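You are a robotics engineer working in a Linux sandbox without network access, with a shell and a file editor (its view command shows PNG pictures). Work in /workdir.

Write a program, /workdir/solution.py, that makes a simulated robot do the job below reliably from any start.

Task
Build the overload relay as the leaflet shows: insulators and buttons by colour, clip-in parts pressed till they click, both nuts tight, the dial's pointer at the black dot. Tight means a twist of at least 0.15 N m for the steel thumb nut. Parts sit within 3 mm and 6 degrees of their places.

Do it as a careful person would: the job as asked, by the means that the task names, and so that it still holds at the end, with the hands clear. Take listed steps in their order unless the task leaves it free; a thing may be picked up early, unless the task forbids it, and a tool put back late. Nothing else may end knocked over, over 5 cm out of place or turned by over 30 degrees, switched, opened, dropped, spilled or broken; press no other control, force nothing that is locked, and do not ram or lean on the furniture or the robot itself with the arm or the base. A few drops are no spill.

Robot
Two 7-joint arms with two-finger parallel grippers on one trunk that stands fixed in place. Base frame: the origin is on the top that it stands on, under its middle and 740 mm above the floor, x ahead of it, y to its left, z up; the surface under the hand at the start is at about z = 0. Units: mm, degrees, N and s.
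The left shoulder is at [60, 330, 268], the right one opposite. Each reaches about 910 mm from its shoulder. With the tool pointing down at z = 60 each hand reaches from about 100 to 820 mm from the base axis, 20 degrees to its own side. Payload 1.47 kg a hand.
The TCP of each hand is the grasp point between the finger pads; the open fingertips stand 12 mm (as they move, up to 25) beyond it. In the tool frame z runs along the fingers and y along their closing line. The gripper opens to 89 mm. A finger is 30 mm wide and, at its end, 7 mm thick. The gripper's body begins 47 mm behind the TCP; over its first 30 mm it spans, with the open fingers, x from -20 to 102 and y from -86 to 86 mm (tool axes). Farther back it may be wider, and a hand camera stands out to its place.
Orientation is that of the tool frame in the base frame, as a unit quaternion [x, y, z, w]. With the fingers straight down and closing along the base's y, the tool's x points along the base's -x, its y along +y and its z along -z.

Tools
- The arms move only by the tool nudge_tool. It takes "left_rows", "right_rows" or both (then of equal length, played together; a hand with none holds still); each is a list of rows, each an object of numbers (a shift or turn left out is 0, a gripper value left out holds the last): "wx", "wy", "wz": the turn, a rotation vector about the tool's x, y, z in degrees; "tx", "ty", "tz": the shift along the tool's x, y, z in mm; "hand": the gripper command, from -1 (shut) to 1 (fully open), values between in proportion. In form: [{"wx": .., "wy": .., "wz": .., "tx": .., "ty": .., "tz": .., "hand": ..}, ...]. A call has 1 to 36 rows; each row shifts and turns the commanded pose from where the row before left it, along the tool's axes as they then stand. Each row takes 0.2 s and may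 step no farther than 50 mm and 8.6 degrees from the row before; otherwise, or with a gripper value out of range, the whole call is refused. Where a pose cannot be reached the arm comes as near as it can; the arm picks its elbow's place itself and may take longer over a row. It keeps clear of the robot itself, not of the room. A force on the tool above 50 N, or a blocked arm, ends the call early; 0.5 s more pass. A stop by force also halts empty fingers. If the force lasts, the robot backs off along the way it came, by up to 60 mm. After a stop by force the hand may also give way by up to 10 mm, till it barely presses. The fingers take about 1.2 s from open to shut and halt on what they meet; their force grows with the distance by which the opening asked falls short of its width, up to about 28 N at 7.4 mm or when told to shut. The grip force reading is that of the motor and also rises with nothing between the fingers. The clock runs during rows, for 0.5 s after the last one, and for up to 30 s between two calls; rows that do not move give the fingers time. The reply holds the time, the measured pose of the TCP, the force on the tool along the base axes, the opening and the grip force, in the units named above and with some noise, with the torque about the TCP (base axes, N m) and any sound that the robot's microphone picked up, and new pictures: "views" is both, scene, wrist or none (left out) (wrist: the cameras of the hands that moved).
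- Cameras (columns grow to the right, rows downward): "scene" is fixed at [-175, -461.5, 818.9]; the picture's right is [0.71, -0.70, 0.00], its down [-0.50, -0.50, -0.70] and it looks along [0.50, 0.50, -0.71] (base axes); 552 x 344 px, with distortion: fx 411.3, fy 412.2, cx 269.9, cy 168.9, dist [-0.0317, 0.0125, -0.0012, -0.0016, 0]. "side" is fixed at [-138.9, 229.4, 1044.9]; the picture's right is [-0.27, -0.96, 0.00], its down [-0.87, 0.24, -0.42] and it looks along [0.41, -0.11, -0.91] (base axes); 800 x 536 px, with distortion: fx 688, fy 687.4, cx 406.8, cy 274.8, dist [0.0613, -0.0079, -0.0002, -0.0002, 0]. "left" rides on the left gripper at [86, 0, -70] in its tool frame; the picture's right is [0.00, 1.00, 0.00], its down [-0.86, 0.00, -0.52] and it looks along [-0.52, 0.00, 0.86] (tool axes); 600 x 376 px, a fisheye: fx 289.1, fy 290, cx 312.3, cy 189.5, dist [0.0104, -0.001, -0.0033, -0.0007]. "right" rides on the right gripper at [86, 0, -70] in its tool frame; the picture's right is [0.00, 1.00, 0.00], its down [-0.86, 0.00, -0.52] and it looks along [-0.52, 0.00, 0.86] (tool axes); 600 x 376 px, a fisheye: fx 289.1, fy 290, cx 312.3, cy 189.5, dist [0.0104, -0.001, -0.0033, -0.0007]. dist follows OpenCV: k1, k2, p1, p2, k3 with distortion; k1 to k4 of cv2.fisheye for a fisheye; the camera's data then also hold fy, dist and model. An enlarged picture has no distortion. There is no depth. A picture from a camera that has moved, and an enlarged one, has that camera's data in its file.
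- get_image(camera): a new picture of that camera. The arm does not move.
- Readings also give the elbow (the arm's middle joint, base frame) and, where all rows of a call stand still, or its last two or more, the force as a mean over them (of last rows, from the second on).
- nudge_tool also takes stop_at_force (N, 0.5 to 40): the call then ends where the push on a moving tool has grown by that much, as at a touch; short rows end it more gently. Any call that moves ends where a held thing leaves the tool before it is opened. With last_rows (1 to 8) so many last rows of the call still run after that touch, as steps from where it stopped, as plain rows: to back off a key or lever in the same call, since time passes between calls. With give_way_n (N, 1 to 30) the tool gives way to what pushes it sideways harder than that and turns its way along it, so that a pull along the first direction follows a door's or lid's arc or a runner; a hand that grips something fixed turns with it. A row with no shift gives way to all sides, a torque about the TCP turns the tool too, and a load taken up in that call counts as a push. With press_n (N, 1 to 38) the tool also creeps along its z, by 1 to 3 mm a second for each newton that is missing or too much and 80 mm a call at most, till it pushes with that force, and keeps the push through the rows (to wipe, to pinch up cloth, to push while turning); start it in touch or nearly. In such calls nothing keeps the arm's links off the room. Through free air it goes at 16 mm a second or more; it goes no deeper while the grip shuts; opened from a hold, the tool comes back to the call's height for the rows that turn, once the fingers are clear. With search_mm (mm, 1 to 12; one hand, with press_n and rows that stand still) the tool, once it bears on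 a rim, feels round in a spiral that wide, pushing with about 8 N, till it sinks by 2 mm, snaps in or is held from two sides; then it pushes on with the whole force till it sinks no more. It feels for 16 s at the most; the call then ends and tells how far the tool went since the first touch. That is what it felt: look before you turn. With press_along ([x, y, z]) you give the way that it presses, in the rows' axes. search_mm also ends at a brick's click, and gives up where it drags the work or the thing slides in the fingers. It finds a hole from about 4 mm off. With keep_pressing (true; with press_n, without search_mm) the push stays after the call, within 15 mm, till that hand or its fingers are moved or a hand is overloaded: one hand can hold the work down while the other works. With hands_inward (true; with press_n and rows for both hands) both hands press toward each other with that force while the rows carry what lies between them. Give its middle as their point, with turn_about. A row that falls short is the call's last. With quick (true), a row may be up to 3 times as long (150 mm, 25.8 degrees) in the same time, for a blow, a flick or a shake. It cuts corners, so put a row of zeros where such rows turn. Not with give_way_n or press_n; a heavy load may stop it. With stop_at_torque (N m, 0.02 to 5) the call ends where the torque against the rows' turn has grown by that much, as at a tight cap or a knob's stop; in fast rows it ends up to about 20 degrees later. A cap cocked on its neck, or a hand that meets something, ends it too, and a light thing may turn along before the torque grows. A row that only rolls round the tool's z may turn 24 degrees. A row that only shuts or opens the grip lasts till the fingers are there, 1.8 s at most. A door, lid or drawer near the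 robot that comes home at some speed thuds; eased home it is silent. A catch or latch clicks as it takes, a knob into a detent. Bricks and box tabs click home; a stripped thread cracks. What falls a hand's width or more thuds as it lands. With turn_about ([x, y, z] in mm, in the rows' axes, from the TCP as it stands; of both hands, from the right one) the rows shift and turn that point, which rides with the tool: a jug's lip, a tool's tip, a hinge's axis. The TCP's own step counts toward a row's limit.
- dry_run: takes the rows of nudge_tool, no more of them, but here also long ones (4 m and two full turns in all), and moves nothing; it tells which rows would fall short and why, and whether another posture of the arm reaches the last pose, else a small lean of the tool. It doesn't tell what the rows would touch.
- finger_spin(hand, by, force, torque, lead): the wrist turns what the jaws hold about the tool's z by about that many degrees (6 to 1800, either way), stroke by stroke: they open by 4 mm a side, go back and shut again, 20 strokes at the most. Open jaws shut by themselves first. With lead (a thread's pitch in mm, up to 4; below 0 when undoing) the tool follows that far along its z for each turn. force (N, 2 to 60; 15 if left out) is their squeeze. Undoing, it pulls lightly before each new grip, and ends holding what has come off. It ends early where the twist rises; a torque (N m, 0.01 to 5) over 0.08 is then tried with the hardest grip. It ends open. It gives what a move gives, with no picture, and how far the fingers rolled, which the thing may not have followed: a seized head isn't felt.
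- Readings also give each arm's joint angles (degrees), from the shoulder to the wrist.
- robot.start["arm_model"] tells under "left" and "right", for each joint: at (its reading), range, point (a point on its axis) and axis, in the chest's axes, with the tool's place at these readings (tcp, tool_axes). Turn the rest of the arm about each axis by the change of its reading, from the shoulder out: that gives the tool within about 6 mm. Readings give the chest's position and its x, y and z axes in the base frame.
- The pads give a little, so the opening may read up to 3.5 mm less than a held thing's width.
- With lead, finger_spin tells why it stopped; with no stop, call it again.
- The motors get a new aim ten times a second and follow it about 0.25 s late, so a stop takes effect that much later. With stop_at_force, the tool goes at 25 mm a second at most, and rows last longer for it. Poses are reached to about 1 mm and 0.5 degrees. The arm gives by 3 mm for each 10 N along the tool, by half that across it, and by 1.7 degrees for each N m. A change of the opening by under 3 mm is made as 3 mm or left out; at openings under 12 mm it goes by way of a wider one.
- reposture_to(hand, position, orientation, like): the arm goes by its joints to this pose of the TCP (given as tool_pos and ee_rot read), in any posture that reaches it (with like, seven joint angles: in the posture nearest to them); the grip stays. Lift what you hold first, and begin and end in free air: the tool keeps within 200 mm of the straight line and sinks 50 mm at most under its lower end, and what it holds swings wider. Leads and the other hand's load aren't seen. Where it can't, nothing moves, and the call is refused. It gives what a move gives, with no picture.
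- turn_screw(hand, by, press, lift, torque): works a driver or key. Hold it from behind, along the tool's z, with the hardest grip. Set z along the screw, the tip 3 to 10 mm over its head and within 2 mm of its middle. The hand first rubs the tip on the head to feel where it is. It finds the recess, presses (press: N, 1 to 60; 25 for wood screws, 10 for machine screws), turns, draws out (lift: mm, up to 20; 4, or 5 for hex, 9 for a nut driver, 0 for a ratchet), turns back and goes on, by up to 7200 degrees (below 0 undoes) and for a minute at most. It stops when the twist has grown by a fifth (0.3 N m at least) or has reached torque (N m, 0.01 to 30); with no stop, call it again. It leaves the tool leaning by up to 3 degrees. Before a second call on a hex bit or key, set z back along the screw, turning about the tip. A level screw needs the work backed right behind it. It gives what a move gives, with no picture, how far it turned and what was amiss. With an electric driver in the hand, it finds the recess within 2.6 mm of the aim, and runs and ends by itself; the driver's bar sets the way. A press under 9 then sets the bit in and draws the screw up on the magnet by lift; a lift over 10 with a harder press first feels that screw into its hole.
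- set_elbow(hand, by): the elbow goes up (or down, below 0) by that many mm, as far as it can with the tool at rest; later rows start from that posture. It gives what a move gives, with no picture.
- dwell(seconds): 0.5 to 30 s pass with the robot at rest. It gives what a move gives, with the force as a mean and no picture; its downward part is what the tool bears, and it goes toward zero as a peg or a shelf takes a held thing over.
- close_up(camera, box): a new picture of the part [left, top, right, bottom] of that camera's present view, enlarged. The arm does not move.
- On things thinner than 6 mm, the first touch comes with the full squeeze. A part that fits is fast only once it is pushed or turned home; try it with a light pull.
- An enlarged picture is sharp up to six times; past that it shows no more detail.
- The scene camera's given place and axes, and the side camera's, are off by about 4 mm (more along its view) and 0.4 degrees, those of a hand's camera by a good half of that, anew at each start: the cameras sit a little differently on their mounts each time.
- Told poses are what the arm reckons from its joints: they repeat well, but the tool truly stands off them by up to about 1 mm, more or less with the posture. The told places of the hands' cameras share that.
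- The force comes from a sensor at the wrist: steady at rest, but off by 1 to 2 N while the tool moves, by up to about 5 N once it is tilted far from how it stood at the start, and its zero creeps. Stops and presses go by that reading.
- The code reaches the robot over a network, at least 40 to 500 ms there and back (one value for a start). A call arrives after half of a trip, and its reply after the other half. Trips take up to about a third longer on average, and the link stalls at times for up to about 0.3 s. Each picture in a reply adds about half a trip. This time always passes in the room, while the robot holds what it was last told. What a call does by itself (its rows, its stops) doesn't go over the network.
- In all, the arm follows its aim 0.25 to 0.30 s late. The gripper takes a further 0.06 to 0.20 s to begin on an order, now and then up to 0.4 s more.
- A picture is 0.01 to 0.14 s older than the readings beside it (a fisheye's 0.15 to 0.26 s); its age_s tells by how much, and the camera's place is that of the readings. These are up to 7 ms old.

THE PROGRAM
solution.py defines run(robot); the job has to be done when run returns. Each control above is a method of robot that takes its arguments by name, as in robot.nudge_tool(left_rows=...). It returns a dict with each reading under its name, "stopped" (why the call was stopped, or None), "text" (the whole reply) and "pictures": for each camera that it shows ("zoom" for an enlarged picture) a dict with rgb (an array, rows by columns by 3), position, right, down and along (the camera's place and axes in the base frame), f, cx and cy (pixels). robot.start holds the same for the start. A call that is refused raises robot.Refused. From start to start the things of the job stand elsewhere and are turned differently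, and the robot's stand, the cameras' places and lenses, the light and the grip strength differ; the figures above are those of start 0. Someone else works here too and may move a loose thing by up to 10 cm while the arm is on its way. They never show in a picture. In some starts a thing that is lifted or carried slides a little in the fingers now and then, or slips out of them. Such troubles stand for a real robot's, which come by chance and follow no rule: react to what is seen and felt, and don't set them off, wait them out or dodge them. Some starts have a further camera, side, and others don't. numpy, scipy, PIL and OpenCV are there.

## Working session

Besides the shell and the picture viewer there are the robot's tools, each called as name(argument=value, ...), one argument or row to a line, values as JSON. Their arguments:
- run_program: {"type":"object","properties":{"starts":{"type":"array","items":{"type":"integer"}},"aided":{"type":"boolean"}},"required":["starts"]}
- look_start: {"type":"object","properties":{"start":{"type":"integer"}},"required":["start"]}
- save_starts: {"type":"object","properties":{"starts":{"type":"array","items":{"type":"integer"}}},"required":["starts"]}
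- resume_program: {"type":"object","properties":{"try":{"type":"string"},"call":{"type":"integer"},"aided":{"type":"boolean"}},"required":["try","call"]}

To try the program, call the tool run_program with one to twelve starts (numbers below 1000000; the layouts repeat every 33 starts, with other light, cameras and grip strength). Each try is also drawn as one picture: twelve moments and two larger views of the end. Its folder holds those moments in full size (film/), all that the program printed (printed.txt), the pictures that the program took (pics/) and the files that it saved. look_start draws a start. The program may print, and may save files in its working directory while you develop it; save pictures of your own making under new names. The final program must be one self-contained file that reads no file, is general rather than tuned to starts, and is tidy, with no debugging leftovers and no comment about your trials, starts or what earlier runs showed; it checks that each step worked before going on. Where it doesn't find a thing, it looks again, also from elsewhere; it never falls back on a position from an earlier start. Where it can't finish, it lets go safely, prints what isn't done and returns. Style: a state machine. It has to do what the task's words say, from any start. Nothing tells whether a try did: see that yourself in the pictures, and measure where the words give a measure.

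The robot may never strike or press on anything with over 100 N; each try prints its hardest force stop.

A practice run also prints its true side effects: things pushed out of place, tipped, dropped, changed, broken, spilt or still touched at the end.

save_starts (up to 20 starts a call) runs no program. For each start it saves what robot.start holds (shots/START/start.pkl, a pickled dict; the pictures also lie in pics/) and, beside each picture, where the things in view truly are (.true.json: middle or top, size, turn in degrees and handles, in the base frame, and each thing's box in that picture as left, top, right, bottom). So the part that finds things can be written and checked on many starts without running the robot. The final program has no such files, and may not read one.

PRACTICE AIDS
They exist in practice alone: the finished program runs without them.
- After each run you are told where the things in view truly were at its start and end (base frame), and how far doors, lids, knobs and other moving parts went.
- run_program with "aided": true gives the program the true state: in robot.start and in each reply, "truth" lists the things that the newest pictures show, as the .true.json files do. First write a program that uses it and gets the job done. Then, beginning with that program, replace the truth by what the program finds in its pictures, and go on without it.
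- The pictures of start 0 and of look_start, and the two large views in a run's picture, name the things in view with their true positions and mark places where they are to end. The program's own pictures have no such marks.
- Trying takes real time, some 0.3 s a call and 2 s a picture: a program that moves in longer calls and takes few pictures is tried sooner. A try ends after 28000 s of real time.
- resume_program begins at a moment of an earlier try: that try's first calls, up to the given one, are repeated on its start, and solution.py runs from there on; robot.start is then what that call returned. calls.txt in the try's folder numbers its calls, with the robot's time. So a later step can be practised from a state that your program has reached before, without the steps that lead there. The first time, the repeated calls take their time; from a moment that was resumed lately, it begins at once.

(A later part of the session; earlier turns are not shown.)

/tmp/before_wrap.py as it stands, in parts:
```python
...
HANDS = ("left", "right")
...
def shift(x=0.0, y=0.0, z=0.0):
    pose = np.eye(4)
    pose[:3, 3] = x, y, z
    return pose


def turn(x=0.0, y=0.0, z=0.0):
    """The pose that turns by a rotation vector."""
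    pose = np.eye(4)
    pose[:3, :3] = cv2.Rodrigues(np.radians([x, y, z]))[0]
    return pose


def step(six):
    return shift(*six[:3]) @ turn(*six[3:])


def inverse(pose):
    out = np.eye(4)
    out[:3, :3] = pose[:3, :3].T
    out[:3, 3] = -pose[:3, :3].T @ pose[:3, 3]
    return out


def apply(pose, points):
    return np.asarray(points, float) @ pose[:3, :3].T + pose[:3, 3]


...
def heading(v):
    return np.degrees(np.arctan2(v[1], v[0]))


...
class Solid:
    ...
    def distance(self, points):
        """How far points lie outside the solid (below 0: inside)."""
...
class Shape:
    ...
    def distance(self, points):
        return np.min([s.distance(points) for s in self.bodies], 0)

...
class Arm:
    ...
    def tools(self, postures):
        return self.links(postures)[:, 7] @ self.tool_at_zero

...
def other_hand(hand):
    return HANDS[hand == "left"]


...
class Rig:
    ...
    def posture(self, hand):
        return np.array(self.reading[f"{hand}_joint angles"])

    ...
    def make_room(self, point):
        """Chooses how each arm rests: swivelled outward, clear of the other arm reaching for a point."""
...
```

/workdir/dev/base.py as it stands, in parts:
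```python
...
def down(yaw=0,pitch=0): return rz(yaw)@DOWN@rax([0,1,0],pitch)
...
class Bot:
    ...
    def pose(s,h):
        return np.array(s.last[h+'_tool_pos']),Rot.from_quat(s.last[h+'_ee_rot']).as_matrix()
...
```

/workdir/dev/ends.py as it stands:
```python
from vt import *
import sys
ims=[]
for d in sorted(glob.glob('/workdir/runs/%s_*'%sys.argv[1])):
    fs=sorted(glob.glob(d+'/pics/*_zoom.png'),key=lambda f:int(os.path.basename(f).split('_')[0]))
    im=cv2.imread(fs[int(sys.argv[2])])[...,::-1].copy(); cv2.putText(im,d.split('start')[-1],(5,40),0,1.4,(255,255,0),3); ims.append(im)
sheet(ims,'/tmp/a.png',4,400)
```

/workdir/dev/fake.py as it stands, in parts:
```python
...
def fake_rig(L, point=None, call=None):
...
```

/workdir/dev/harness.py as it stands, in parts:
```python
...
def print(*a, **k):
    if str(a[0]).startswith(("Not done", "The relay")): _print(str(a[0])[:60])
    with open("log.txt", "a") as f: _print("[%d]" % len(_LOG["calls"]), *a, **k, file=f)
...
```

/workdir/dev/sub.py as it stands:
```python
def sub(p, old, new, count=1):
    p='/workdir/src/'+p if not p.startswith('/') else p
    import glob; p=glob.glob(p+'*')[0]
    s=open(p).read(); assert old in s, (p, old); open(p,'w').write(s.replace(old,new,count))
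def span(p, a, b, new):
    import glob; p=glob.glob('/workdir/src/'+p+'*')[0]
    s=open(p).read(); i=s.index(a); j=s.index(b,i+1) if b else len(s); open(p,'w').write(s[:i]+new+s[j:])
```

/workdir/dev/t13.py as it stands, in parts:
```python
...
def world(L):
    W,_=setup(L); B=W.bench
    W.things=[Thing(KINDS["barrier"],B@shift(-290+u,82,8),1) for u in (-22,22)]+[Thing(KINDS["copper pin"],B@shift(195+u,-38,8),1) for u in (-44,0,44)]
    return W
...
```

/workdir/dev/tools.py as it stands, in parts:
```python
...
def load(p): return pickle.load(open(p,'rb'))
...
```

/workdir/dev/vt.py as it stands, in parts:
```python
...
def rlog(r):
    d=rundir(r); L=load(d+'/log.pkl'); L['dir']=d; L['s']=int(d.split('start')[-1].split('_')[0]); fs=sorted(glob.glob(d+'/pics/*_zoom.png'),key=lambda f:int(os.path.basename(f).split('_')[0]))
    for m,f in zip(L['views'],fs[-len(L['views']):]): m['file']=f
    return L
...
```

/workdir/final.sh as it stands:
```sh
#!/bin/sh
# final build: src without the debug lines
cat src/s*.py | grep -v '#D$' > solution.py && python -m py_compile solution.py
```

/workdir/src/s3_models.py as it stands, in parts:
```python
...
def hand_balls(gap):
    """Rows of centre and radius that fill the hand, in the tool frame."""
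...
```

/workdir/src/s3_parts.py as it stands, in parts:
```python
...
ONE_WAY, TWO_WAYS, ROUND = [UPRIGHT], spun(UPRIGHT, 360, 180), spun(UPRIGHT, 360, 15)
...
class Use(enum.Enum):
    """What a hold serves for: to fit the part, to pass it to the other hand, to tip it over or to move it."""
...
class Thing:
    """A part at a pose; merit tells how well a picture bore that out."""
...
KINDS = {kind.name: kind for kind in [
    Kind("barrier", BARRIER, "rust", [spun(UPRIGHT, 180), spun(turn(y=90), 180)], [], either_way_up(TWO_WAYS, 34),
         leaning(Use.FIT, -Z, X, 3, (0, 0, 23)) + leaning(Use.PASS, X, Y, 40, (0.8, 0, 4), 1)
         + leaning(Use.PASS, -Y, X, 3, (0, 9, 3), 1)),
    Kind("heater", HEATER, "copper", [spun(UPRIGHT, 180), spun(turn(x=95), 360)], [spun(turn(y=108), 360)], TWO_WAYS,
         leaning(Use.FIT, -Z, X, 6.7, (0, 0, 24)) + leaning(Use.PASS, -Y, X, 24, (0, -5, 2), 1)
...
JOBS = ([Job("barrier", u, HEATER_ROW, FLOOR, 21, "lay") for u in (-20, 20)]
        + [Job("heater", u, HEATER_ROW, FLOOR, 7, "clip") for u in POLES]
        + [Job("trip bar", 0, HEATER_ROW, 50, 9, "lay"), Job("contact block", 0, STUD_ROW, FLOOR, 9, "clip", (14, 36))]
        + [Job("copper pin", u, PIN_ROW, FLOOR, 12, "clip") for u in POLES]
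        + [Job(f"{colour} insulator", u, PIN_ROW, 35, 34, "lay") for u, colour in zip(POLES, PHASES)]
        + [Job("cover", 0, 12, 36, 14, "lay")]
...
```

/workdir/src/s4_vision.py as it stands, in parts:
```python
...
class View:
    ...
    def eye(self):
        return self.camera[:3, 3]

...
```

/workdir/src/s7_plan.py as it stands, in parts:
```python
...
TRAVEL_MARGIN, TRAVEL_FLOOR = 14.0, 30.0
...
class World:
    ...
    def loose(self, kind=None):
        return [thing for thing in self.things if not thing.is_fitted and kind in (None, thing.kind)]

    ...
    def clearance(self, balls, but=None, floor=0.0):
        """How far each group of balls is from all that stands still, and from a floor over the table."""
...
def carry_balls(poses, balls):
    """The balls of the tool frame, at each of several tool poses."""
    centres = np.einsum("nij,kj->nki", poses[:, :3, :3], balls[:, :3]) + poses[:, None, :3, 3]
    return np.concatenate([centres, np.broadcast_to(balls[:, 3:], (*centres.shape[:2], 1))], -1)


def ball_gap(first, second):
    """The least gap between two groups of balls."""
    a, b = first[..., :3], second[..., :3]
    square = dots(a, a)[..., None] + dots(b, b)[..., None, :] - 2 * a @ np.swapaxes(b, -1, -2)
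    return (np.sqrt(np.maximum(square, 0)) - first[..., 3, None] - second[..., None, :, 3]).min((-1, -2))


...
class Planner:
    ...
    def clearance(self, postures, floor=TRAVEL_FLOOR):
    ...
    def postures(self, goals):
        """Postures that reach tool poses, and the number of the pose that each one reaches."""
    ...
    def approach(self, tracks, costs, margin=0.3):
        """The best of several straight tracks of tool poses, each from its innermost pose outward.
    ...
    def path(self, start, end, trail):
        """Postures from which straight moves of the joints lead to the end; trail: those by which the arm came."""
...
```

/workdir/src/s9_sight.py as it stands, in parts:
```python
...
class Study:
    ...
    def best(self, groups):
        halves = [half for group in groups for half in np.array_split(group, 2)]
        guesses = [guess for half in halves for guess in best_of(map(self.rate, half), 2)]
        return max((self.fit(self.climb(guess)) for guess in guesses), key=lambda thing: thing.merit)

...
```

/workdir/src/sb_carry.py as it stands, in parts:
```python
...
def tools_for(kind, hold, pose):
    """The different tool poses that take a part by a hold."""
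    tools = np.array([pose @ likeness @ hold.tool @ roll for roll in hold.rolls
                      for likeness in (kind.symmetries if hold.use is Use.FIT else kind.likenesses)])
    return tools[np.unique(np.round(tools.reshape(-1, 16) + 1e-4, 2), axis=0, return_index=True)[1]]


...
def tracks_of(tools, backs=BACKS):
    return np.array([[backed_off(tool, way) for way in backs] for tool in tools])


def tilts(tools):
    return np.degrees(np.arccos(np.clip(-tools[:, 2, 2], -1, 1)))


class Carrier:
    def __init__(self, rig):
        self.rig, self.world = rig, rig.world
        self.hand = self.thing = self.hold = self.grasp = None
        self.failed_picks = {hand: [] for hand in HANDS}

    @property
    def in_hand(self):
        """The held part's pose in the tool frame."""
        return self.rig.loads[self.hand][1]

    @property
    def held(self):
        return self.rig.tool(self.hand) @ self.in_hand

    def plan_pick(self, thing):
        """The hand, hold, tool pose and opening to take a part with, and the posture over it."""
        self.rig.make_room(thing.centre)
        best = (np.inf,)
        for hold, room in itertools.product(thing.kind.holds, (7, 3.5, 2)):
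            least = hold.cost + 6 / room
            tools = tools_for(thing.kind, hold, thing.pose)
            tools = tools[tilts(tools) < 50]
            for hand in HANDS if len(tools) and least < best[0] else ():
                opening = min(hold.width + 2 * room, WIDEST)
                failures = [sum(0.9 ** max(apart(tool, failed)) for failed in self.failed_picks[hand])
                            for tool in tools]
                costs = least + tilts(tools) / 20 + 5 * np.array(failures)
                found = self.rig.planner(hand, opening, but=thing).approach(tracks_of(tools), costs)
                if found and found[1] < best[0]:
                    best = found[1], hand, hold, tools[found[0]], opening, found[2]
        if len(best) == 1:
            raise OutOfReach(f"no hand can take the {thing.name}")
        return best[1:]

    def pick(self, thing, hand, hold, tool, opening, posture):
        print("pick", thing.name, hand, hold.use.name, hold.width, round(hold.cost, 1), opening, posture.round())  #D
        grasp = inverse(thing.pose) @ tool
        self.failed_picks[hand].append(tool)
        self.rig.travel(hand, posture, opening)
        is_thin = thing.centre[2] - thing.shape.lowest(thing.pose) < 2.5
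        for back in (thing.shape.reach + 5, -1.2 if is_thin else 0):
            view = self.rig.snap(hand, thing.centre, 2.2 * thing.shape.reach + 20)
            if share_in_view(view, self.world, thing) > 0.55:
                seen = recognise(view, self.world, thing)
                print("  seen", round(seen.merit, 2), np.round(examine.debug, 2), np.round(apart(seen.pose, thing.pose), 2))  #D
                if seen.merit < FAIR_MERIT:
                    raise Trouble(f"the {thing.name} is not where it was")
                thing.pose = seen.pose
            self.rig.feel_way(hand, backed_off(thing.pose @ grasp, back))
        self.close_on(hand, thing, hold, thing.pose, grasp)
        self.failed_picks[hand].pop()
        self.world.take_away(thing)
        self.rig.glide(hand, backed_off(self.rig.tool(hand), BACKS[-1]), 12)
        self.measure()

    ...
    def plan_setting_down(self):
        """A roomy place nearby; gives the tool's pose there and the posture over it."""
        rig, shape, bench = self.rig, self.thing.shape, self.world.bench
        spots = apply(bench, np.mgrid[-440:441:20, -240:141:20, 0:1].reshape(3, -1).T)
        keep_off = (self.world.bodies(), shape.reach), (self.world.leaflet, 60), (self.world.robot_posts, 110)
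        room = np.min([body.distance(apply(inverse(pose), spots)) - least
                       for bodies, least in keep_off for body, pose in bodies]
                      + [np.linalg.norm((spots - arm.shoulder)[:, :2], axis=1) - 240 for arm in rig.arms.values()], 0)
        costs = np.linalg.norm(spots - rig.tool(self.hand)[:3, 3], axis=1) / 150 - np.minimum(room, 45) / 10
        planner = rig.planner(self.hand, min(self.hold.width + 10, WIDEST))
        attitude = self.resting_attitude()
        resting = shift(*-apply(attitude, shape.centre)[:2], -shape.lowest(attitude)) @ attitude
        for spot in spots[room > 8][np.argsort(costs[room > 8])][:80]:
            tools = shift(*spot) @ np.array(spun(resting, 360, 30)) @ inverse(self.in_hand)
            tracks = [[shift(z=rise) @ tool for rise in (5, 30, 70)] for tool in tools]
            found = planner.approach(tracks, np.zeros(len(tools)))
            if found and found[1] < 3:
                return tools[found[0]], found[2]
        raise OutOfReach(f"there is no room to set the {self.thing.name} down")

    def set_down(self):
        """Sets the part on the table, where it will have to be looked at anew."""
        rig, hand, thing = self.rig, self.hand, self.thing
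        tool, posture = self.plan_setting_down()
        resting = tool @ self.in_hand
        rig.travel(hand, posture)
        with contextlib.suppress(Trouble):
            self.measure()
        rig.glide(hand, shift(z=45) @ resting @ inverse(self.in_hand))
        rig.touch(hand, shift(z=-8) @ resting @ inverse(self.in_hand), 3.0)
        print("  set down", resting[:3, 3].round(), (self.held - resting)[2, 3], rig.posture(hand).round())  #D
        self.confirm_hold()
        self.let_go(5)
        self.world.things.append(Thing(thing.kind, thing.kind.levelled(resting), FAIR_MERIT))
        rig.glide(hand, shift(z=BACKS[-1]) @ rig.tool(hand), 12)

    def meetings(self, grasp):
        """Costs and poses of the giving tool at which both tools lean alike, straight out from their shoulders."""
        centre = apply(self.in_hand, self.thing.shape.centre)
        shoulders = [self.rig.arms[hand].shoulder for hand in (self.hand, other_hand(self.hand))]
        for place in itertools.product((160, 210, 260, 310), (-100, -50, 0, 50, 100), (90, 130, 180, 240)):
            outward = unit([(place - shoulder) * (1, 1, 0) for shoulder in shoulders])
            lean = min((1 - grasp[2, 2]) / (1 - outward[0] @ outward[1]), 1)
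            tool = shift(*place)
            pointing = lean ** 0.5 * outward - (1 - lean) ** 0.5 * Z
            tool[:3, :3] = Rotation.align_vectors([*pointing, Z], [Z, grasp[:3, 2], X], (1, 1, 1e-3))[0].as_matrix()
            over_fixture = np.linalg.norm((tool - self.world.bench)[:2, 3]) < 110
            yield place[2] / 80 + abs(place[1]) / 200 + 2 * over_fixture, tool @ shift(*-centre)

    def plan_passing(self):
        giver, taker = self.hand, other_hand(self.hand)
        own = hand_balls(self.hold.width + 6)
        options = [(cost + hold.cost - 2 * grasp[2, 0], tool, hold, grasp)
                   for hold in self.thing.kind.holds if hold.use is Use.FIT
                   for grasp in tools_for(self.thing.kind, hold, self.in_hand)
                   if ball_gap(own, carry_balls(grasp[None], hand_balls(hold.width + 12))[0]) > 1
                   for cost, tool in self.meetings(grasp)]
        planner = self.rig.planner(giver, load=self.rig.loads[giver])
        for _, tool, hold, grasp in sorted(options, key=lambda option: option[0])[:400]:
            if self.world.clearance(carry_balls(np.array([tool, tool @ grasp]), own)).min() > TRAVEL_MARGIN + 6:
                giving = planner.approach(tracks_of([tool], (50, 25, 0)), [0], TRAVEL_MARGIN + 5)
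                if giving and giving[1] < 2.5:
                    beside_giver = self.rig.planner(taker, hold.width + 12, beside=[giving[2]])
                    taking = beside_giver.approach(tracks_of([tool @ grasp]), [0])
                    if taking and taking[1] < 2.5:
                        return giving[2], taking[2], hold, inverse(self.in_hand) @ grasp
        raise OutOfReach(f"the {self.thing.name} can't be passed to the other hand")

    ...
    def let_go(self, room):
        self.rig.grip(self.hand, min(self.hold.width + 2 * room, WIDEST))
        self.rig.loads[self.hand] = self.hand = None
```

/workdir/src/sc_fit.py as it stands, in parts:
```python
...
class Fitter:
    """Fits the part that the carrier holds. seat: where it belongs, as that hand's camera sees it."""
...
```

```bash
cd /workdir/dev; cat > t46.py <<'EOF'
from fake import *
import time
L=rlog('/workdir/runs/042_start146'); rig,scout=fake_rig(L,608,604); W=rig.world
k=KINDS['red insulator']
print([(h.use.name,h.width,round(h.cost,1)) for h in k.holds][:30], len(k.holds))
th=W.loose(k)[0]; print(th.pose.round(2))
for pos,yaw in ((None,0),((312,-154),30),((312,-154),70),((312,-154),120)):
    if pos:
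        p=turn(z=yaw)@turn(x=90); p=shift(*pos,W.bench[2,3]+6.3)@shift(*-apply(p,k.shape.centre))@p; th.pose=p
    car=Carrier(rig); hand,hold,tool,opening,posture=car.plan_pick(th); print(hand,hold.use,hold.cost,opening,posture.round())
    W.things.remove(th)
    car.hand,car.thing,car.hold=hand,th,hold; car.grasp=inverse(th.pose)@tool
    for d in (np.eye(4),shift(0.8,0,-0.7)@turn(y=3),shift(-0.8,0,0.7)@turn(y=-3)):
        rig.loads[hand]=(k.shape,d@inverse(car.grasp)); t=time.time()
        try:
            g,tk,h2,gr=car.plan_passing(); print('  ',g.round(),tk.round(),round(h2.cost),rig.arms[hand].tools(g[None])[0,:3,3].round(),round(time.time()-t))
        except OutOfReach as e: print('  ',e,round(time.time()-t))
    W.things.append(th); rig.loads[hand]=None
EOF
python t46.py; cd ../runs/048_start111257/pics; ls | sed -n '1,3p;300,303p'
```

```text
[('FIT', 12.6, 0.0), ('PASS', 12.6, 1.0), ('FIT', 12.6, 4.0), ('FIT', 12.6, 4.0), ('PASS', 12.6, 5.0), ('MOVE', np.float64(24.0), np.float64(6.0)), ('MOVE', np.float64(24.0), np.float64(6.0)), ('MOVE', np.float64(24.0), np.float64(6.0)), ('MOVE', np.float64(24.0), np.float64(6.0)), ('MOVE', np.float64(12.6), np.float64(6.0)), ('MOVE', np.float64(12.6), np.float64(6.0)), ('MOVE', np.float64(12.6), np.float64(6.0)), ('MOVE', np.float64(12.6), np.float64(6.0)), ('MOVE', np.float64(12.6), np.float64(6.0)), ('MOVE', np.float64(12.6), np.float64(6.0)), ('MOVE', np.float64(12.6), np.float64(6.0)), ('MOVE', np.float64(12.6), np.float64(6.0)), ('MOVE', np.float64(12.6), np.float64(6.8)), ('MOVE', np.float64(12.6), np.float64(6.8)), ('MOVE', np.float64(12.6), np.float64(6.8)), ('MOVE', np.float64(12.6), np.float64(6.8)), ('MOVE', np.float64(12.6), np.float64(6.8)), ('MOVE', np.float64(12.6), np.float64(6.8)), ('MOVE', np.float64(12.6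), np.float64(6.8)), ('MOVE', np.float64(12.6), np.float64(6.8)), ('MOVE', np.float64(12.6), np.float64(7.0)), ('MOVE', np.float64(12.6), np.float64(7.0)), ('MOVE', np.float64(12.6), np.float64(7.0)), ('MOVE', np.float64(12.6), np.float64(7.0)), ('MOVE', np.float64(12.6), np.float64(7.0))] 111
[[  0.06   0.01   1.   178.65]
 [  1.    -0.    -0.06 -44.53]
 [  0.     1.    -0.01   6.17]
 [  0.     0.     0.     1.  ]]
left Use.PASS 1.0 26.6 [ 73.  -2.  -0. 143.   1.  39.  69.]
   the red insulator can't be passed to the other hand 6
   [  69.  -37.  -11.  163. -154.  -10.  117.] [  22.  -50.   11.  129. -139.  -67. -115.] 0 [160.  28. 180.] 6
   the red insulator can't be passed to the other hand 5
left Use.PASS 1.0 26.6 [ 62.  26.   0. 104.  -0.  49.   2.]
   the red insulator can't be passed to the other hand 6
   the red insulator can't be passed to the other hand 5
   [ 79. -38.   4. 163. 154. -11.  10.] [  22.  -50.   11.  129. -139.  -67. -115.] 0 [160.  29. 181.] 6
left Use.PASS 1.0 26.6 [  61.   26.    0.  105.   -0.   49. -139.]
   the red insulator can't be passed to the other hand 6
   [  69.  -37.  -11.  163. -154.  -10.  117.] [  22.  -50.   11.  129. -139.  -67. -115.] 0 [160.  28. 180.] 6
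   the red insulator can't be passed to the other hand 5
left Use.PASS 1.0 26.6 [ 61.  23.   0. 109.  -0.  48. -89.]
   the red insulator can't be passed to the other hand 6
   [  69.  -37.  -11.  163. -154.  -10.  117.] [  22.  -50.   11.  129. -139.  -67. -115.] 0 [160.  28. 180.] 6
   the red insulator can't be passed to the other hand 5
000_left.json
000_left.png
000_right.json
217_zoom.png
221_zoom.json
221_zoom.png
224_zoom.json
```

```bash
cd /workdir/dev; cat > t47.py <<'EOF'
from fake import *
import time, collections
def why(self,n=400,verbose=False):
    giver, taker = self.hand, other_hand(self.hand)
    own = hand_balls(self.hold.width + 6)
    options = [(cost + hold.cost - 2 * grasp[2, 0], tool, hold, grasp)
               for hold in self.thing.kind.holds if hold.use is Use.FIT
               for grasp in tools_for(self.thing.kind, hold, self.in_hand)
               if ball_gap(own, carry_balls(grasp[None], hand_balls(hold.width + 12))[0]) > 1
               for cost, tool in self.meetings(grasp)]
    planner = self.rig.planner(giver, load=self.rig.loads[giver]); C=collections.Counter()
    for i,(c, tool, hold, grasp) in enumerate(sorted(options, key=lambda option: option[0])[:n]):
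        if self.world.clearance(carry_balls(np.array([tool, tool @ grasp]), own)).min() <= TRAVEL_MARGIN + 6: C['world']+=1; continue
        giving = planner.approach(tracks_of([tool], (50, 25, 0)), [0], TRAVEL_MARGIN + 5)
        if not giving: C['nogive']+=1; continue
        if giving[1]>=2.5: C['givestrain']+=1; continue
        taking = self.rig.planner(taker, hold.width + 12, beside=[giving[2]]).approach(tracks_of([tool @ grasp]), [0])
        if not taking: C['notake']+=1; continue
        if taking[1]>=2.5: C['takestrain']+=1; continue
        C['ok']+=1
        if C['ok']<12 or C['ok']%15==0: print(i,round(c,2),tool[:3,3].round(),'cam',grasp[:3,0].round(2),'hold',hold.cost,round(giving[1],1),round(taking[1],1),giving[2].round(),taking[2].round())
    print(len(options),len(options)//80,C)
if __name__=='__main__':
    L=rlog('/workdir/runs/042_start146'); rig,scout=fake_rig(L,608,604); W=rig.world
    k=KINDS['red insulator']; th=W.loose(k)[0]
    car=Carrier(rig); hand,hold,tool,opening,posture=car.plan_pick(th); W.things.remove(th)
    car.hand,car.thing,car.hold=hand,th,hold; car.grasp=inverse(th.pose)@tool; rig.loads[hand]=(k.shape,inverse(car.grasp))
    print(car.grasp.round(2)); why(car,2000)
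EOF
time python t47.py
```

```text
[[ 0.  -1.  -0.   0. ]
 [-0.  -0.  -1.  20.9]
 [ 1.   0.   0.  -6. ]
 [ 0.   0.   0.   1. ]]
422 1.0 [159.  28. 242.] cam [0. 0. 1.] hold 0.0 0.8 2.3 [  60.  -43.   -2.  156. -152.  -22.  118.] [  48.  -43.    5.  115. -160.  -64.  -46.]
423 1.0 [209.  28. 242.] cam [0. 0. 1.] hold 0.0 1.1 2.1 [  58.  -41.   -7.  157. -153.  -16.  106.] [  43.  -46.    4.  123. -159.  -55.  -59.]
424 1.0 [259.  28. 242.] cam [0. 0. 1.] hold 0.0 1.5 1.8 [  61.  -39.  -17.  158. -150.   -7.   88.] [  18.  -56.    6.  157. -125.  -42. -113.]
438 1.07 [159.  28. 242.] cam [ 0.   -0.26  0.97] hold 0.0 0.8 2.3 [  60.  -43.   -2.  156. -152.  -22.  118.] [  48.  -43.    5.  115. -160.  -64.  -61.]
439 1.07 [209.  28. 242.] cam [ 0.   -0.26  0.97] hold 0.0 1.1 2.1 [  58.  -41.   -7.  157. -153.  -16.  106.] [  43.  -46.    4.  123. -159.  -55.  -74.]
440 1.07 [259.  28. 242.] cam [ 0.   -0.26  0.97] hold 0.0 1.5 1.7 [  61.  -39.  -17.  158. -150.   -7.   88.] [  20.  -56.    5.  157. -127.  -41. -126.]
442 1.07 [159.  28. 242.] cam [-0.    0.26  0.97] hold 0.0 0.8 2.3 [  60.  -43.   -2.  156. -152.  -22.  118.] [  48.  -43.    5.  115. -160.  -64.  -31.]
443 1.07 [209.  28. 242.] cam [-0.    0.26  0.97] hold 0.0 1.1 2.1 [  58.  -41.   -7.  157. -153.  -16.  106.] [  43.  -46.    4.  123. -159.  -55.  -44.]
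444 1.07 [259.  28. 242.] cam [-0.    0.26  0.97] hold 0.0 1.5 1.4 [  61.  -39.  -17.  158. -150.   -7.   88.] [  19.  -57.    5.  162. -121.  -39. -104.]
507 1.25 [158.  77. 242.] cam [0. 0. 1.] hold 0.0 0.9 2.0 [  51.  -55.   -3.  163. -152.  -31.  114.] [  52.  -39.    7.  122. -160.  -52.  -46.]
509 1.25 [207.  77. 242.] cam [0. 0. 1.] hold 0.0 1.0 1.7 [  48.  -53.   -7.  163. -152.  -23.  102.] [  50.  -43.    5.  135. -158.  -39.  -61.]
519 1.27 [209.  28. 242.] cam [-0.    0.5   0.87] hold 0.0 1.1 2.1 [  58.  -41.   -7.  157. -153.  -16.  106.] [  43.  -46.    4.  123. -159.  -55.  -29.]
617 1.52 [158.  77. 242.] cam [ 0.   -0.5   0.87] hold 0.0 0.9 2.0 [  51.  -55.   -3.  163. -152.  -31.  114.] [  52.  -39.    7.  122. -160.  -52.  -76.]
735 1.84 [257.  77. 242.] cam [-0.    0.71  0.71] hold 0.0 1.6 1.6 [  48.  -50.  -14.  164. -149.  -13.   84.] [  45.  -45.   -2.  155. -135.  -21.  -57.]
934 2.48 [259.  28. 242.] cam [ 0.   -0.97  0.26] hold 0.0 1.5 2.4 [  61.  -39.  -17.  158. -150.   -7.   88.] [  40.  -49.    2.  133. -157.  -44. -147.]
1251 3.25 [158.  77. 242.] cam [ 0. -1.  0.] hold 0.0 0.9 2.0 [  51.  -55.   -3.  163. -152.  -31.  114.] [  52.  -39.    7.  122. -160.  -52. -136.]
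1704 3.74 [209.  27. 135.] cam [0.21 0.25 0.94] hold 4.0 2.4 1.9 [  77.  -26.  -24.  162. -159.    1.  109.] [  46.  -45.   -1.  164. -144.  -23.  -65.]
9040 113 Counter({'nogive': 829, 'notake': 531, 'world': 272, 'givestrain': 181, 'ok': 103, 'takestrain': 84})
real	0m31.737s
user	0m31.674s
sys	0m0.052s
```

```bash
cd /workdir; PYTHONPATH=dev python - <<'EOF'
from sub import *
sub('sb', '''(-100, -50, 0, 50, 100), (90, 130, 180, 240)):''', '''(-100, -50, 0, 50, 100), (90, 130, 180, 240, 300)):''')
sub('sb', '''    def plan_passing(self):
        giver, taker = self.hand, other_hand(self.hand)
        own = hand_balls(self.hold.width + 6)
        options = [(cost + hold.cost - 2 * grasp[2, 0], tool, hold, grasp)
                   for hold in self.thing.kind.holds if hold.use is Use.FIT
                   for grasp in tools_for(self.thing.kind, hold, self.in_hand)
                   if ball_gap(own, carry_balls(grasp[None], hand_balls(hold.width + 12))[0]) > 1
                   for cost, tool in self.meetings(grasp)]
        planner = self.rig.planner(giver, load=self.rig.loads[giver])
        for _, tool, hold, grasp in sorted(options, key=lambda option: option[0])[:400]:
''', '''    def free_grasps(self, hold, own):
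        """The two poses of a taking tool, in the giving tool's frame, whose cameras see the part best."""
        grasps = tools_for(self.thing.kind, hold, self.in_hand)
        grasps = grasps[ball_gap(own, carry_balls(grasps, hand_balls(hold.width + 12))) > 1]
        return grasps[np.argsort(-grasps[:, 2, 0])[:2]]

    def plan_passing(self):
        """The postures of the giving and the taking arm, and the hold and grasp of the taking one."""
        giver, taker = self.hand, other_hand(self.hand)
        own = hand_balls(self.hold.width + 6)
        options = [(cost + hold.cost - 2 * grasp[2, 0], tool, hold, grasp)
                   for hold in self.thing.kind.holds if hold.use is Use.FIT
                   for grasp in self.free_grasps(hold, own) for cost, tool in self.meetings(grasp)]
        planner = self.rig.planner(giver, load=self.rig.loads[giver])
        for _, tool, hold, grasp in sorted(options, key=lambda option: option[0]):
''')
EOF
cd dev; cat > t48.py <<'EOF'
# hand-over feasibility over all layouts
from fake import *
import time, sys, collections
runs={}
for d in sorted(glob.glob('/workdir/runs/0[2-4][0-9]_start*')):
    n=int(os.path.basename(d)[:3]); s=int(d.split('start')[-1].split('_')[0])
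    if n in (28,29,32,41,42,46) and os.path.exists(d+'/log.txt') and b'relay is built' in open(d+'/log.txt','rb').read(): runs[s%33]=d
def at_job(L,j):
    p=[c for c in sorted(L['points']) if pickle.loads(L['points'][c])['tag']==j][0]; c=p
    while L['calls'][c-1][0]=='close_up': c-=1
    return fake_rig(L,p,c)
if __name__=='__main__':
    j=int(sys.argv[1]); R=np.random.default_rng(j); print(len(runs))
    for lay in sorted(runs)[int(sys.argv[2])::int(sys.argv[3])]:
        L=rlog(runs[lay]); rig,scout=at_job(L,j); W=rig.world; k=JOBS[j].kind; th=(W.loose(k) or [Thing(k,W.bench)])[0]
        rig.make_room(th.centre); W.things=[t for t in W.things if t is not th]; out=[]
        for hand in HANDS:
            for hold in [h for h in k.holds if h.use is Use.PASS and h.cost<2]:
                for roll in hold.rolls:
                    car=Carrier(rig); rig.loads=dict.fromkeys(HANDS)
                    car.hand,car.thing,car.hold=hand,th,hold; car.grasp=hold.tool@roll
                    rig.loads[hand]=(k.shape,shift(z=20)@step(R.normal(size=6)*(.5,.2,.5,.2,2,.2))@shift(z=-20)@inverse(car.grasp)); t=time.time()
                    try: g,tk,h2,gr=car.plan_passing(); out.append('%d/%d'%(rig.arms[hand].tools(g[None])[0,2,3]/10+.5,h2.cost))
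                    except OutOfReach as e: out.append('FAIL')
        print(lay,*out,flush=True)
EOF
export OMP_NUM_THREADS=1 OPENBLAS_NUM_THREADS=1; (timeout 550 python t48.py 10 0 2 > /tmp/o1 &  timeout 550 python t48.py 10 1 2 > /tmp/o2; wait); paste /tmp/o1 /tmp/o2
```

```text
33	33
0 18/0 18/0 18/0 18/0	1 18/0 18/0 18/0 18/0
2 18/0 18/0 18/0 18/0	3 18/0 18/0 18/0 18/0
4 18/0 18/0 18/0 18/0	5 18/0 18/0 18/0 18/0
6 18/0 18/0 18/0 18/0	7 18/0 18/0 18/0 18/0
8 18/0 18/0 18/0 18/0	9 18/0 18/0 18/0 18/0
10 18/0 24/0 18/0 18/0	11 24/0 24/0 18/0 18/0
12 18/0 18/0 18/0 18/0	13 18/0 18/0 18/0 18/0
14 24/0 24/0 24/0 24/0	15 18/0 18/0 18/0 18/0
16 18/0 18/0 18/0 18/0	17 18/0 18/0 18/0 18/0
18 18/0 18/0 18/0 18/0	19 18/0 18/0 18/0 18/0
20 18/0 18/0 18/0 18/0	21 18/0 18/0 18/0 18/0
22 18/0 18/0 18/0 18/0	23 18/0 24/0 18/0 18/0
24 18/0 18/0 18/0 18/0	25 18/0 18/0 18/0 18/0
26 18/0 18/0 18/0 18/0	27 18/0 18/0 18/0 18/0
28 18/0 18/0 18/0 18/0	29 18/0 18/0 18/0 18/0
30 18/0 18/0 18/0 18/0	31 18/0 18/0 18/0 18/0
32 24/0 24/0 18/0 18/0	
```

```bash
cd /workdir/dev; export OMP_NUM_THREADS=1 OPENBLAS_NUM_THREADS=1; ( for j in 2 7 5; do timeout 1500 python t48.py $j 0 1 > /tmp/p$j 2>&1; done &  for j in 6 0 13; do timeout 1500 python t48.py $j 0 1 > /tmp/p$j 2>&1; done; wait); for j in 2 6 7 0 5 13; do echo "job $j: $(wc -l < /tmp/p$j) $(cut -d' ' -f2- /tmp/p$j | tail -n +2 | tr ' ' '\n' | sort | uniq -c | tr -s ' \n' ' ')"; grep FAIL /tmp/p$j | head -5; done
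```

```text
Still running in the background as job /tmp/bash_jobs.1000/0e2288c0c0b0 (pid 14522).
```

```bash
cat /tmp/bash_jobs.1000/0e2288c0c0b0/stdout /tmp/bash_jobs.1000/0e2288c0c0b0/stderr
```

```text
job 2: 34  238 18/0 23 24/0 3 30/0 
job 6: 34  50 18/0 139 19/0 1 24/0 7 25/0 1 31/0 66 FAIL 
0 19/0 19/0 FAIL FAIL 19/0 19/0 19/0 18/0
1 19/0 19/0 18/0 18/0 19/0 19/0 FAIL FAIL
2 19/0 19/0 18/0 19/0 19/0 19/0 FAIL FAIL
3 19/0 19/0 FAIL FAIL 25/0 19/0 19/0 18/0
4 19/0 19/0 FAIL FAIL 19/0 25/0 19/0 18/0
job 7: 34  121 18/0 11 24/0 
job 0: 34  1 14/0 18 15/0 5 16/0 173 19/0 51 20/0 2 21/0 1 24/0 8 25/0 3 26/0 2 31/0 
job 5: 34  56 18/0 38 20/0 28 21/0 1 26/0 5 27/0 4 28/0 
job 13: 34  1 10/0 48 14/0 4 15/0 9 16/0 39 17/0 2 18/0 1 19/0 55 20/0 46 21/0 158 22/0 4 23/0 10 26/0 7 27/0 11 28/0 1 33/0 132 FAIL 
0 17/0 20/0 FAIL FAIL 17/0 14/0 22/0 22/0 21/0 15/0 FAIL FAIL 20/0 22/0 21/0 22/0
1 17/0 14/0 FAIL FAIL 14/0 14/0 21/0 22/0 22/0 20/0 FAIL FAIL 18/0 20/0 21/0 21/0
2 14/0 17/0 FAIL FAIL 22/0 14/0 22/0 21/0 20/0 22/0 FAIL FAIL 20/0 26/0 21/0 22/0
3 17/0 14/0 FAIL FAIL 22/0 22/0 27/0 27/0 17/0 17/0 FAIL FAIL 14/0 14/0 28/0 27/0
4 22/0 21/0 FAIL FAIL 22/0 15/0 22/0 22/0 20/0 22/0 FAIL FAIL 20/0 22/0 22/0 22/0
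```

```bash
cd /workdir/dev; export OMP_NUM_THREADS=1 OPENBLAS_NUM_THREADS=1; sed -i "s/car=Carrier(rig); rig.loads=dict.fromkeys(HANDS)/car=Carrier(rig); rig.loads=dict.fromkeys(HANDS); rig.reading=dict(rig.reading,left_finger_gap=88.8,right_finger_gap=88.8); rig.reading[hand+'_finger_gap']=hold.width/" t48.py; ( timeout 570 python t48.py 6 0 1 > /tmp/p6 2>&1 &  timeout 570 python t48.py 2 0 1 > /tmp/p2 2>&1; wait); for j in 2 6; do echo "job $j: $(wc -l < /tmp/p$j) $(cut -d' ' -f2- /tmp/p$j | tail -n +2 | tr ' ' '\n' | sort | uniq -c | tr -s ' \n' ' ')"; grep FAIL /tmp/p$j | head -5; done
```

```text
job 2: 34  238 18/0 23 24/0 3 30/0 
job 6: 34  103 18/0 149 19/0 4 24/0 7 25/0 1 31/0 
```

```bash
cd /workdir/dev; export OMP_NUM_THREADS=1 OPENBLAS_NUM_THREADS=1; cat > t49.py <<'EOF'
# seat feasibility over all layouts, jobs, hands, rolls
from t48 import *
import io, contextlib
for lay in sorted(runs)[int(sys.argv[1])::2]:
    L=rlog(runs[lay]); out=[]
    for j in range(19):
        rig,scout=at_job(L,j); W=rig.world; k=JOBS[j].kind; th=(W.loose(k) or [Thing(k,W.bench)])[0]
        W.things=[t for t in W.things if t is not th]; hold=[h for h in k.holds if h.use is Use.FIT][0]; s=''
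        for hand in HANDS:
            for roll in hold.rolls[:2 if k.symmetries is ONE_WAY else 1]:
                car=Carrier(rig); rig.loads=dict.fromkeys(HANDS); rig.reading=dict(rig.reading,left_finger_gap=88.8,right_finger_gap=88.8); rig.reading[hand+'_finger_gap']=hold.width
                car.hand,car.thing,car.hold=hand,th,hold; car.grasp=hold.tool@roll; rig.loads[hand]=(k.shape,inverse(car.grasp))
                try:
                    with contextlib.redirect_stdout(io.StringIO()): F=Fitter(rig,car,JOBS[j])
                    s+=str(F.room)
                except OutOfReach: s+='X'
        out.append(s)
    print(lay,*out,flush=True)
EOF
( timeout 570 python t49.py 0 > /tmp/o1 2>&1 &  timeout 570 python t49.py 1 > /tmp/o2 2>&1; wait); cat /tmp/o1 /tmp/o2 | cut -d' ' -f2- | sort | uniq -c; grep X /tmp/o1 /tmp/o2
```

```text
     32 55 55 33 33 33 55 3333 55 55 55 55 55 55 5555 55 55 55 55 5555
      1 55 55 33 33 33 55 3333 55 55 5X 55 55 5X 5555 55 55 55 55 5555
/tmp/o2:3 55 55 33 33 33 55 3333 55 55 5X 55 55 5X 5555 55 55 55 55 5555
```

```bash
cd /workdir/dev; export OMP_NUM_THREADS=1; grep -a -E "pick (copper|blue ins)|set down" ../runs/041_start168/log.txt | cut -c1-120; cat > t50.py <<'EOF'
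from t48 import *
L=rlog(runs[3]); print(runs[3]); j=9
rig,scout=at_job(L,j); W=rig.world; k=JOBS[j].kind; th=W.loose(k)[0]; W.things.remove(th); hold=k.holds[0]; job=JOBS[j]
seat=W.bench@job.seat; print(seat[:3,3],heading(W.bench[:,0]), th.centre)
rig.make_room(seat[:3,3]); P=rig.planner('right',8,18)
tools=np.array([seat@s@hold.tool for s in k.symmetries])
for rise in (0,30,60,85,110):
    q,w=P.postures(shift(z=rise)@tools); print(rise,len(q), len(q) and (P.clearance(q,0).max().round(1), q[P.clearance(q,0).argmax()].round()))
for lay in sorted(runs):
    b=load(runs[lay]+'/log.pkl')['bench']; print(lay,[int(min(np.linalg.norm(((b@j.seat)[:3,3]-rig.arms[h].shoulder)[:2]) for j in JOBS)) for h in HANDS],end='; ')
EOF
python t50.py
```

```text
[293]   set down [350.   6.  10.] -1.1030424018305496 [  43.   30.    1.  110.   15.   63. -145.]
[486] pick copper pin left FIT 8 0.0 22 [  77.   44.   -0.   70.    0.   66. -145.]
[538] pick copper pin left FIT 8 0.0 22 [ 77.  59.   0.  43.   0.  77. -24.]
[583] pick copper pin left FIT 8 4.0 22 [ 77.  55.  -0.  54.   2.  59. -10.]
[716]   set down [229.  -3.  -1.] -2.600077581239624 [  59.   10.   -1.  139.   15.   43. -149.]
[813] pick blue insulator left FIT 12.6 0.0 26.6 [74. 40.  0. 81. -0. 60. 89.]
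[910]   set down [ 184. -587.   -1.] 1.1586019931076557 [-59.  -1.  -5. 155.  -1.  38.  -2.]
[1041]   set down [ 299. -500.   -1.] 1.191992226032788 [-32.  -2.   2. 157. -15.  34. 147.]
/workdir/runs/041_start168
[ 198.31132526 -204.999599     13.70178335] -86.57334555948913 [ 215.22831928 -403.34605514   33.51392991]
0 0 0
30 1 (np.float64(10.5), array([  20.,  -12.,   19.,  154., -174.,  -37.,  165.]))
60 30 (np.float64(36.1), array([ 42., -60.,  -0., 178.,   0.,  62., 129.]))
85 30 (np.float64(42.1), array([  17.,  -20.,   20.,  151., -171.,  -49.,  161.]))
110 72 (np.float64(50.0), array([  24.,  -22.,   14.,  148., -174.,  -54.,  119.]))
0 [246, 457]; 1 [416, 298]; 2 [452, 307]; 3 [474, 186]; 4 [310, 324]; 5 [329, 382]; 6 [411, 299]; 7 [357, 377]; 8 [332, 392]; 9 [322, 414]; 10 [231, 492]; 11 [343, 305]; 12 [276, 462]; 13 [265, 458]; 14 [255, 508]; 15 [329, 320]; 16 [446, 281]; 17 [387, 346]; 18 [400, 302]; 19 [363, 360]; 20 [390, 314]; 21 [295, 418]; 22 [331, 394]; 23 [446, 243]; 24 [424, 298]; 25 [365, 357]; 26 [364, 353]; 27 [321, 383]; 28 [385, 303]; 29 [320, 384]; 30 [278, 425]; 31 [321, 382]; 32 [347, 315]; 
```

```bash
cd /workdir; PYTHONPATH=dev python - <<'EOF'
from sub import *
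sub('sb', '''class Carrier:
    def __init__(self, rig):
        self.rig, self.world = rig, rig.world
        self.hand = self.thing = self.hold = self.grasp = None
''', '''class Carrier:
    """shunned: the hand that has just had a good hold on a part and yet had to set it down."""

    def __init__(self, rig):
        self.rig, self.world = rig, rig.world
        self.hand = self.thing = self.hold = self.grasp = self.shunned = None
''')
sub('sb', '''costs = least + tilts(tools) / 20 + 5 * np.array(failures)
''', '''costs = least + tilts(tools) / 20 + 5 * np.array(failures) + 2.5 * (hand == self.shunned)
''')
sub('sb', '''        self.failed_picks[hand].pop()
''', '''        self.failed_picks[hand].pop()
        self.shunned = None
''')
sub('sb', '''        self.let_go(5)
''', '''        self.let_go(5)
        self.shunned = hand if self.hold.use in (Use.FIT, Use.PASS) else None
''')
span('sb', '''        """A roomy place nearby;''', '''        planner = rig.planner(self.hand, min(self.hold.width + 10''', '''        """A roomy place nearby, within both hands' reach if the other one is to take over.

        Gives the tool's pose there and the posture over it.
        """
        rig, shape, bench = self.rig, self.thing.shape, self.world.bench
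        spots = apply(bench, np.mgrid[-440:441:20, -240:141:20, 0:1].reshape(3, -1).T)
        reaches = np.array([np.linalg.norm((spots - arm.shoulder)[:, :2], axis=1) for arm in rig.arms.values()])
        keep_off = (self.world.bodies(), shape.reach), (self.world.leaflet, 60), (self.world.robot_posts, 110)
        room = np.min([body.distance(apply(inverse(pose), spots)) - least
                       for bodies, least in keep_off for body, pose in bodies] + [reaches.min(0) - 240], 0)
        costs = np.linalg.norm(spots - rig.tool(self.hand)[:3, 3], axis=1) / 150 - np.minimum(room, 45) / 10
        if self.hold.use is Use.FIT:
            costs += np.maximum(reaches.max(0) - 680, 0) / 30
''')
EOF
sed -n '/def plan_setting_down/,/def meetings/p' src/sb_carry.py; cat dev/sub.py
```

```text
    def plan_setting_down(self):
        """A roomy place nearby, within both hands' reach if the other one is to take over.

        Gives the tool's pose there and the posture over it.
        """
        rig, shape, bench = self.rig, self.thing.shape, self.world.bench
        spots = apply(bench, np.mgrid[-440:441:20, -240:141:20, 0:1].reshape(3, -1).T)
        reaches = np.array([np.linalg.norm((spots - arm.shoulder)[:, :2], axis=1) for arm in rig.arms.values()])
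        keep_off = (self.world.bodies(), shape.reach), (self.world.leaflet, 60), (self.world.robot_posts, 110)
        room = np.min([body.distance(apply(inverse(pose), spots)) - least
                       for bodies, least in keep_off for body, pose in bodies] + [reaches.min(0) - 240], 0)
        costs = np.linalg.norm(spots - rig.tool(self.hand)[:3, 3], axis=1) / 150 - np.minimum(room, 45) / 10
        if self.hold.use is Use.FIT:
            costs += np.maximum(reaches.max(0) - 680, 0) / 30
        planner = rig.planner(self.hand, min(self.hold.width + 10, WIDEST))
        attitude = self.resting_attitude()
        resting = shift(*-apply(attitude, shape.centre)[:2], -shape.lowest(attitude)) @ attitude
        for spot in spots[room > 8][np.argsort(costs[room > 8])][:80]:
            tools = shift(*spot) @ np.array(spun(resting, 360, 30)) @ inverse(self.in_hand)
            tracks = [[shift(z=rise) @ tool for rise in (5, 30, 70)] for tool in tools]
            found = planner.approach(tracks, np.zeros(len(tools)))
            if found and found[1] < 3:
                return tools[found[0]], found[2]
        raise OutOfReach(f"there is no room to set the {self.thing.name} down")

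    def set_down(self):
        """Sets the part on the table, where it will have to be looked at anew."""
        rig, hand, thing = self.rig, self.hand, self.thing
        tool, posture = self.plan_setting_down()
        resting = tool @ self.in_hand
        rig.travel(hand, posture)
        with contextlib.suppress(Trouble):
            self.measure()
        rig.glide(hand, shift(z=45) @ resting @ inverse(self.in_hand))
        rig.touch(hand, shift(z=-8) @ resting @ inverse(self.in_hand), 3.0)
        print("  set down", resting[:3, 3].round(), (self.held - resting)[2, 3], rig.posture(hand).round())  #D
        self.confirm_hold()
        self.let_go(5)
        self.shunned = hand if self.hold.use in (Use.FIT, Use.PASS) else None
        self.world.things.append(Thing(thing.kind, thing.kind.levelled(resting), FAIR_MERIT))
        rig.glide(hand, shift(z=BACKS[-1]) @ rig.tool(hand), 12)

    def meetings(self, grasp):
def sub(p, old, new, count=1):
    p='/workdir/src/'+p if not p.startswith('/') else p
    import glob; p=glob.glob(p+'*')[0]
    s=open(p).read(); assert old in s, (p, old); open(p,'w').write(s.replace(old,new,count))
def span(p, a, b, new):
    import glob; p=glob.glob('/workdir/src/'+p+'*')[0]
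    s=open(p).read(); i=s.index(a); j=s.index(b,i+1) if b else len(s); open(p,'w').write(s[:i]+new+s[j:])
```

```bash
cd /workdir; sh final.sh; awk 'length>120' solution.py | wc -l; cp -r src backup/src_049; cp solution.py backup/final_049.py; cd dev; python ends.py 048 -4
```

```text
0
```

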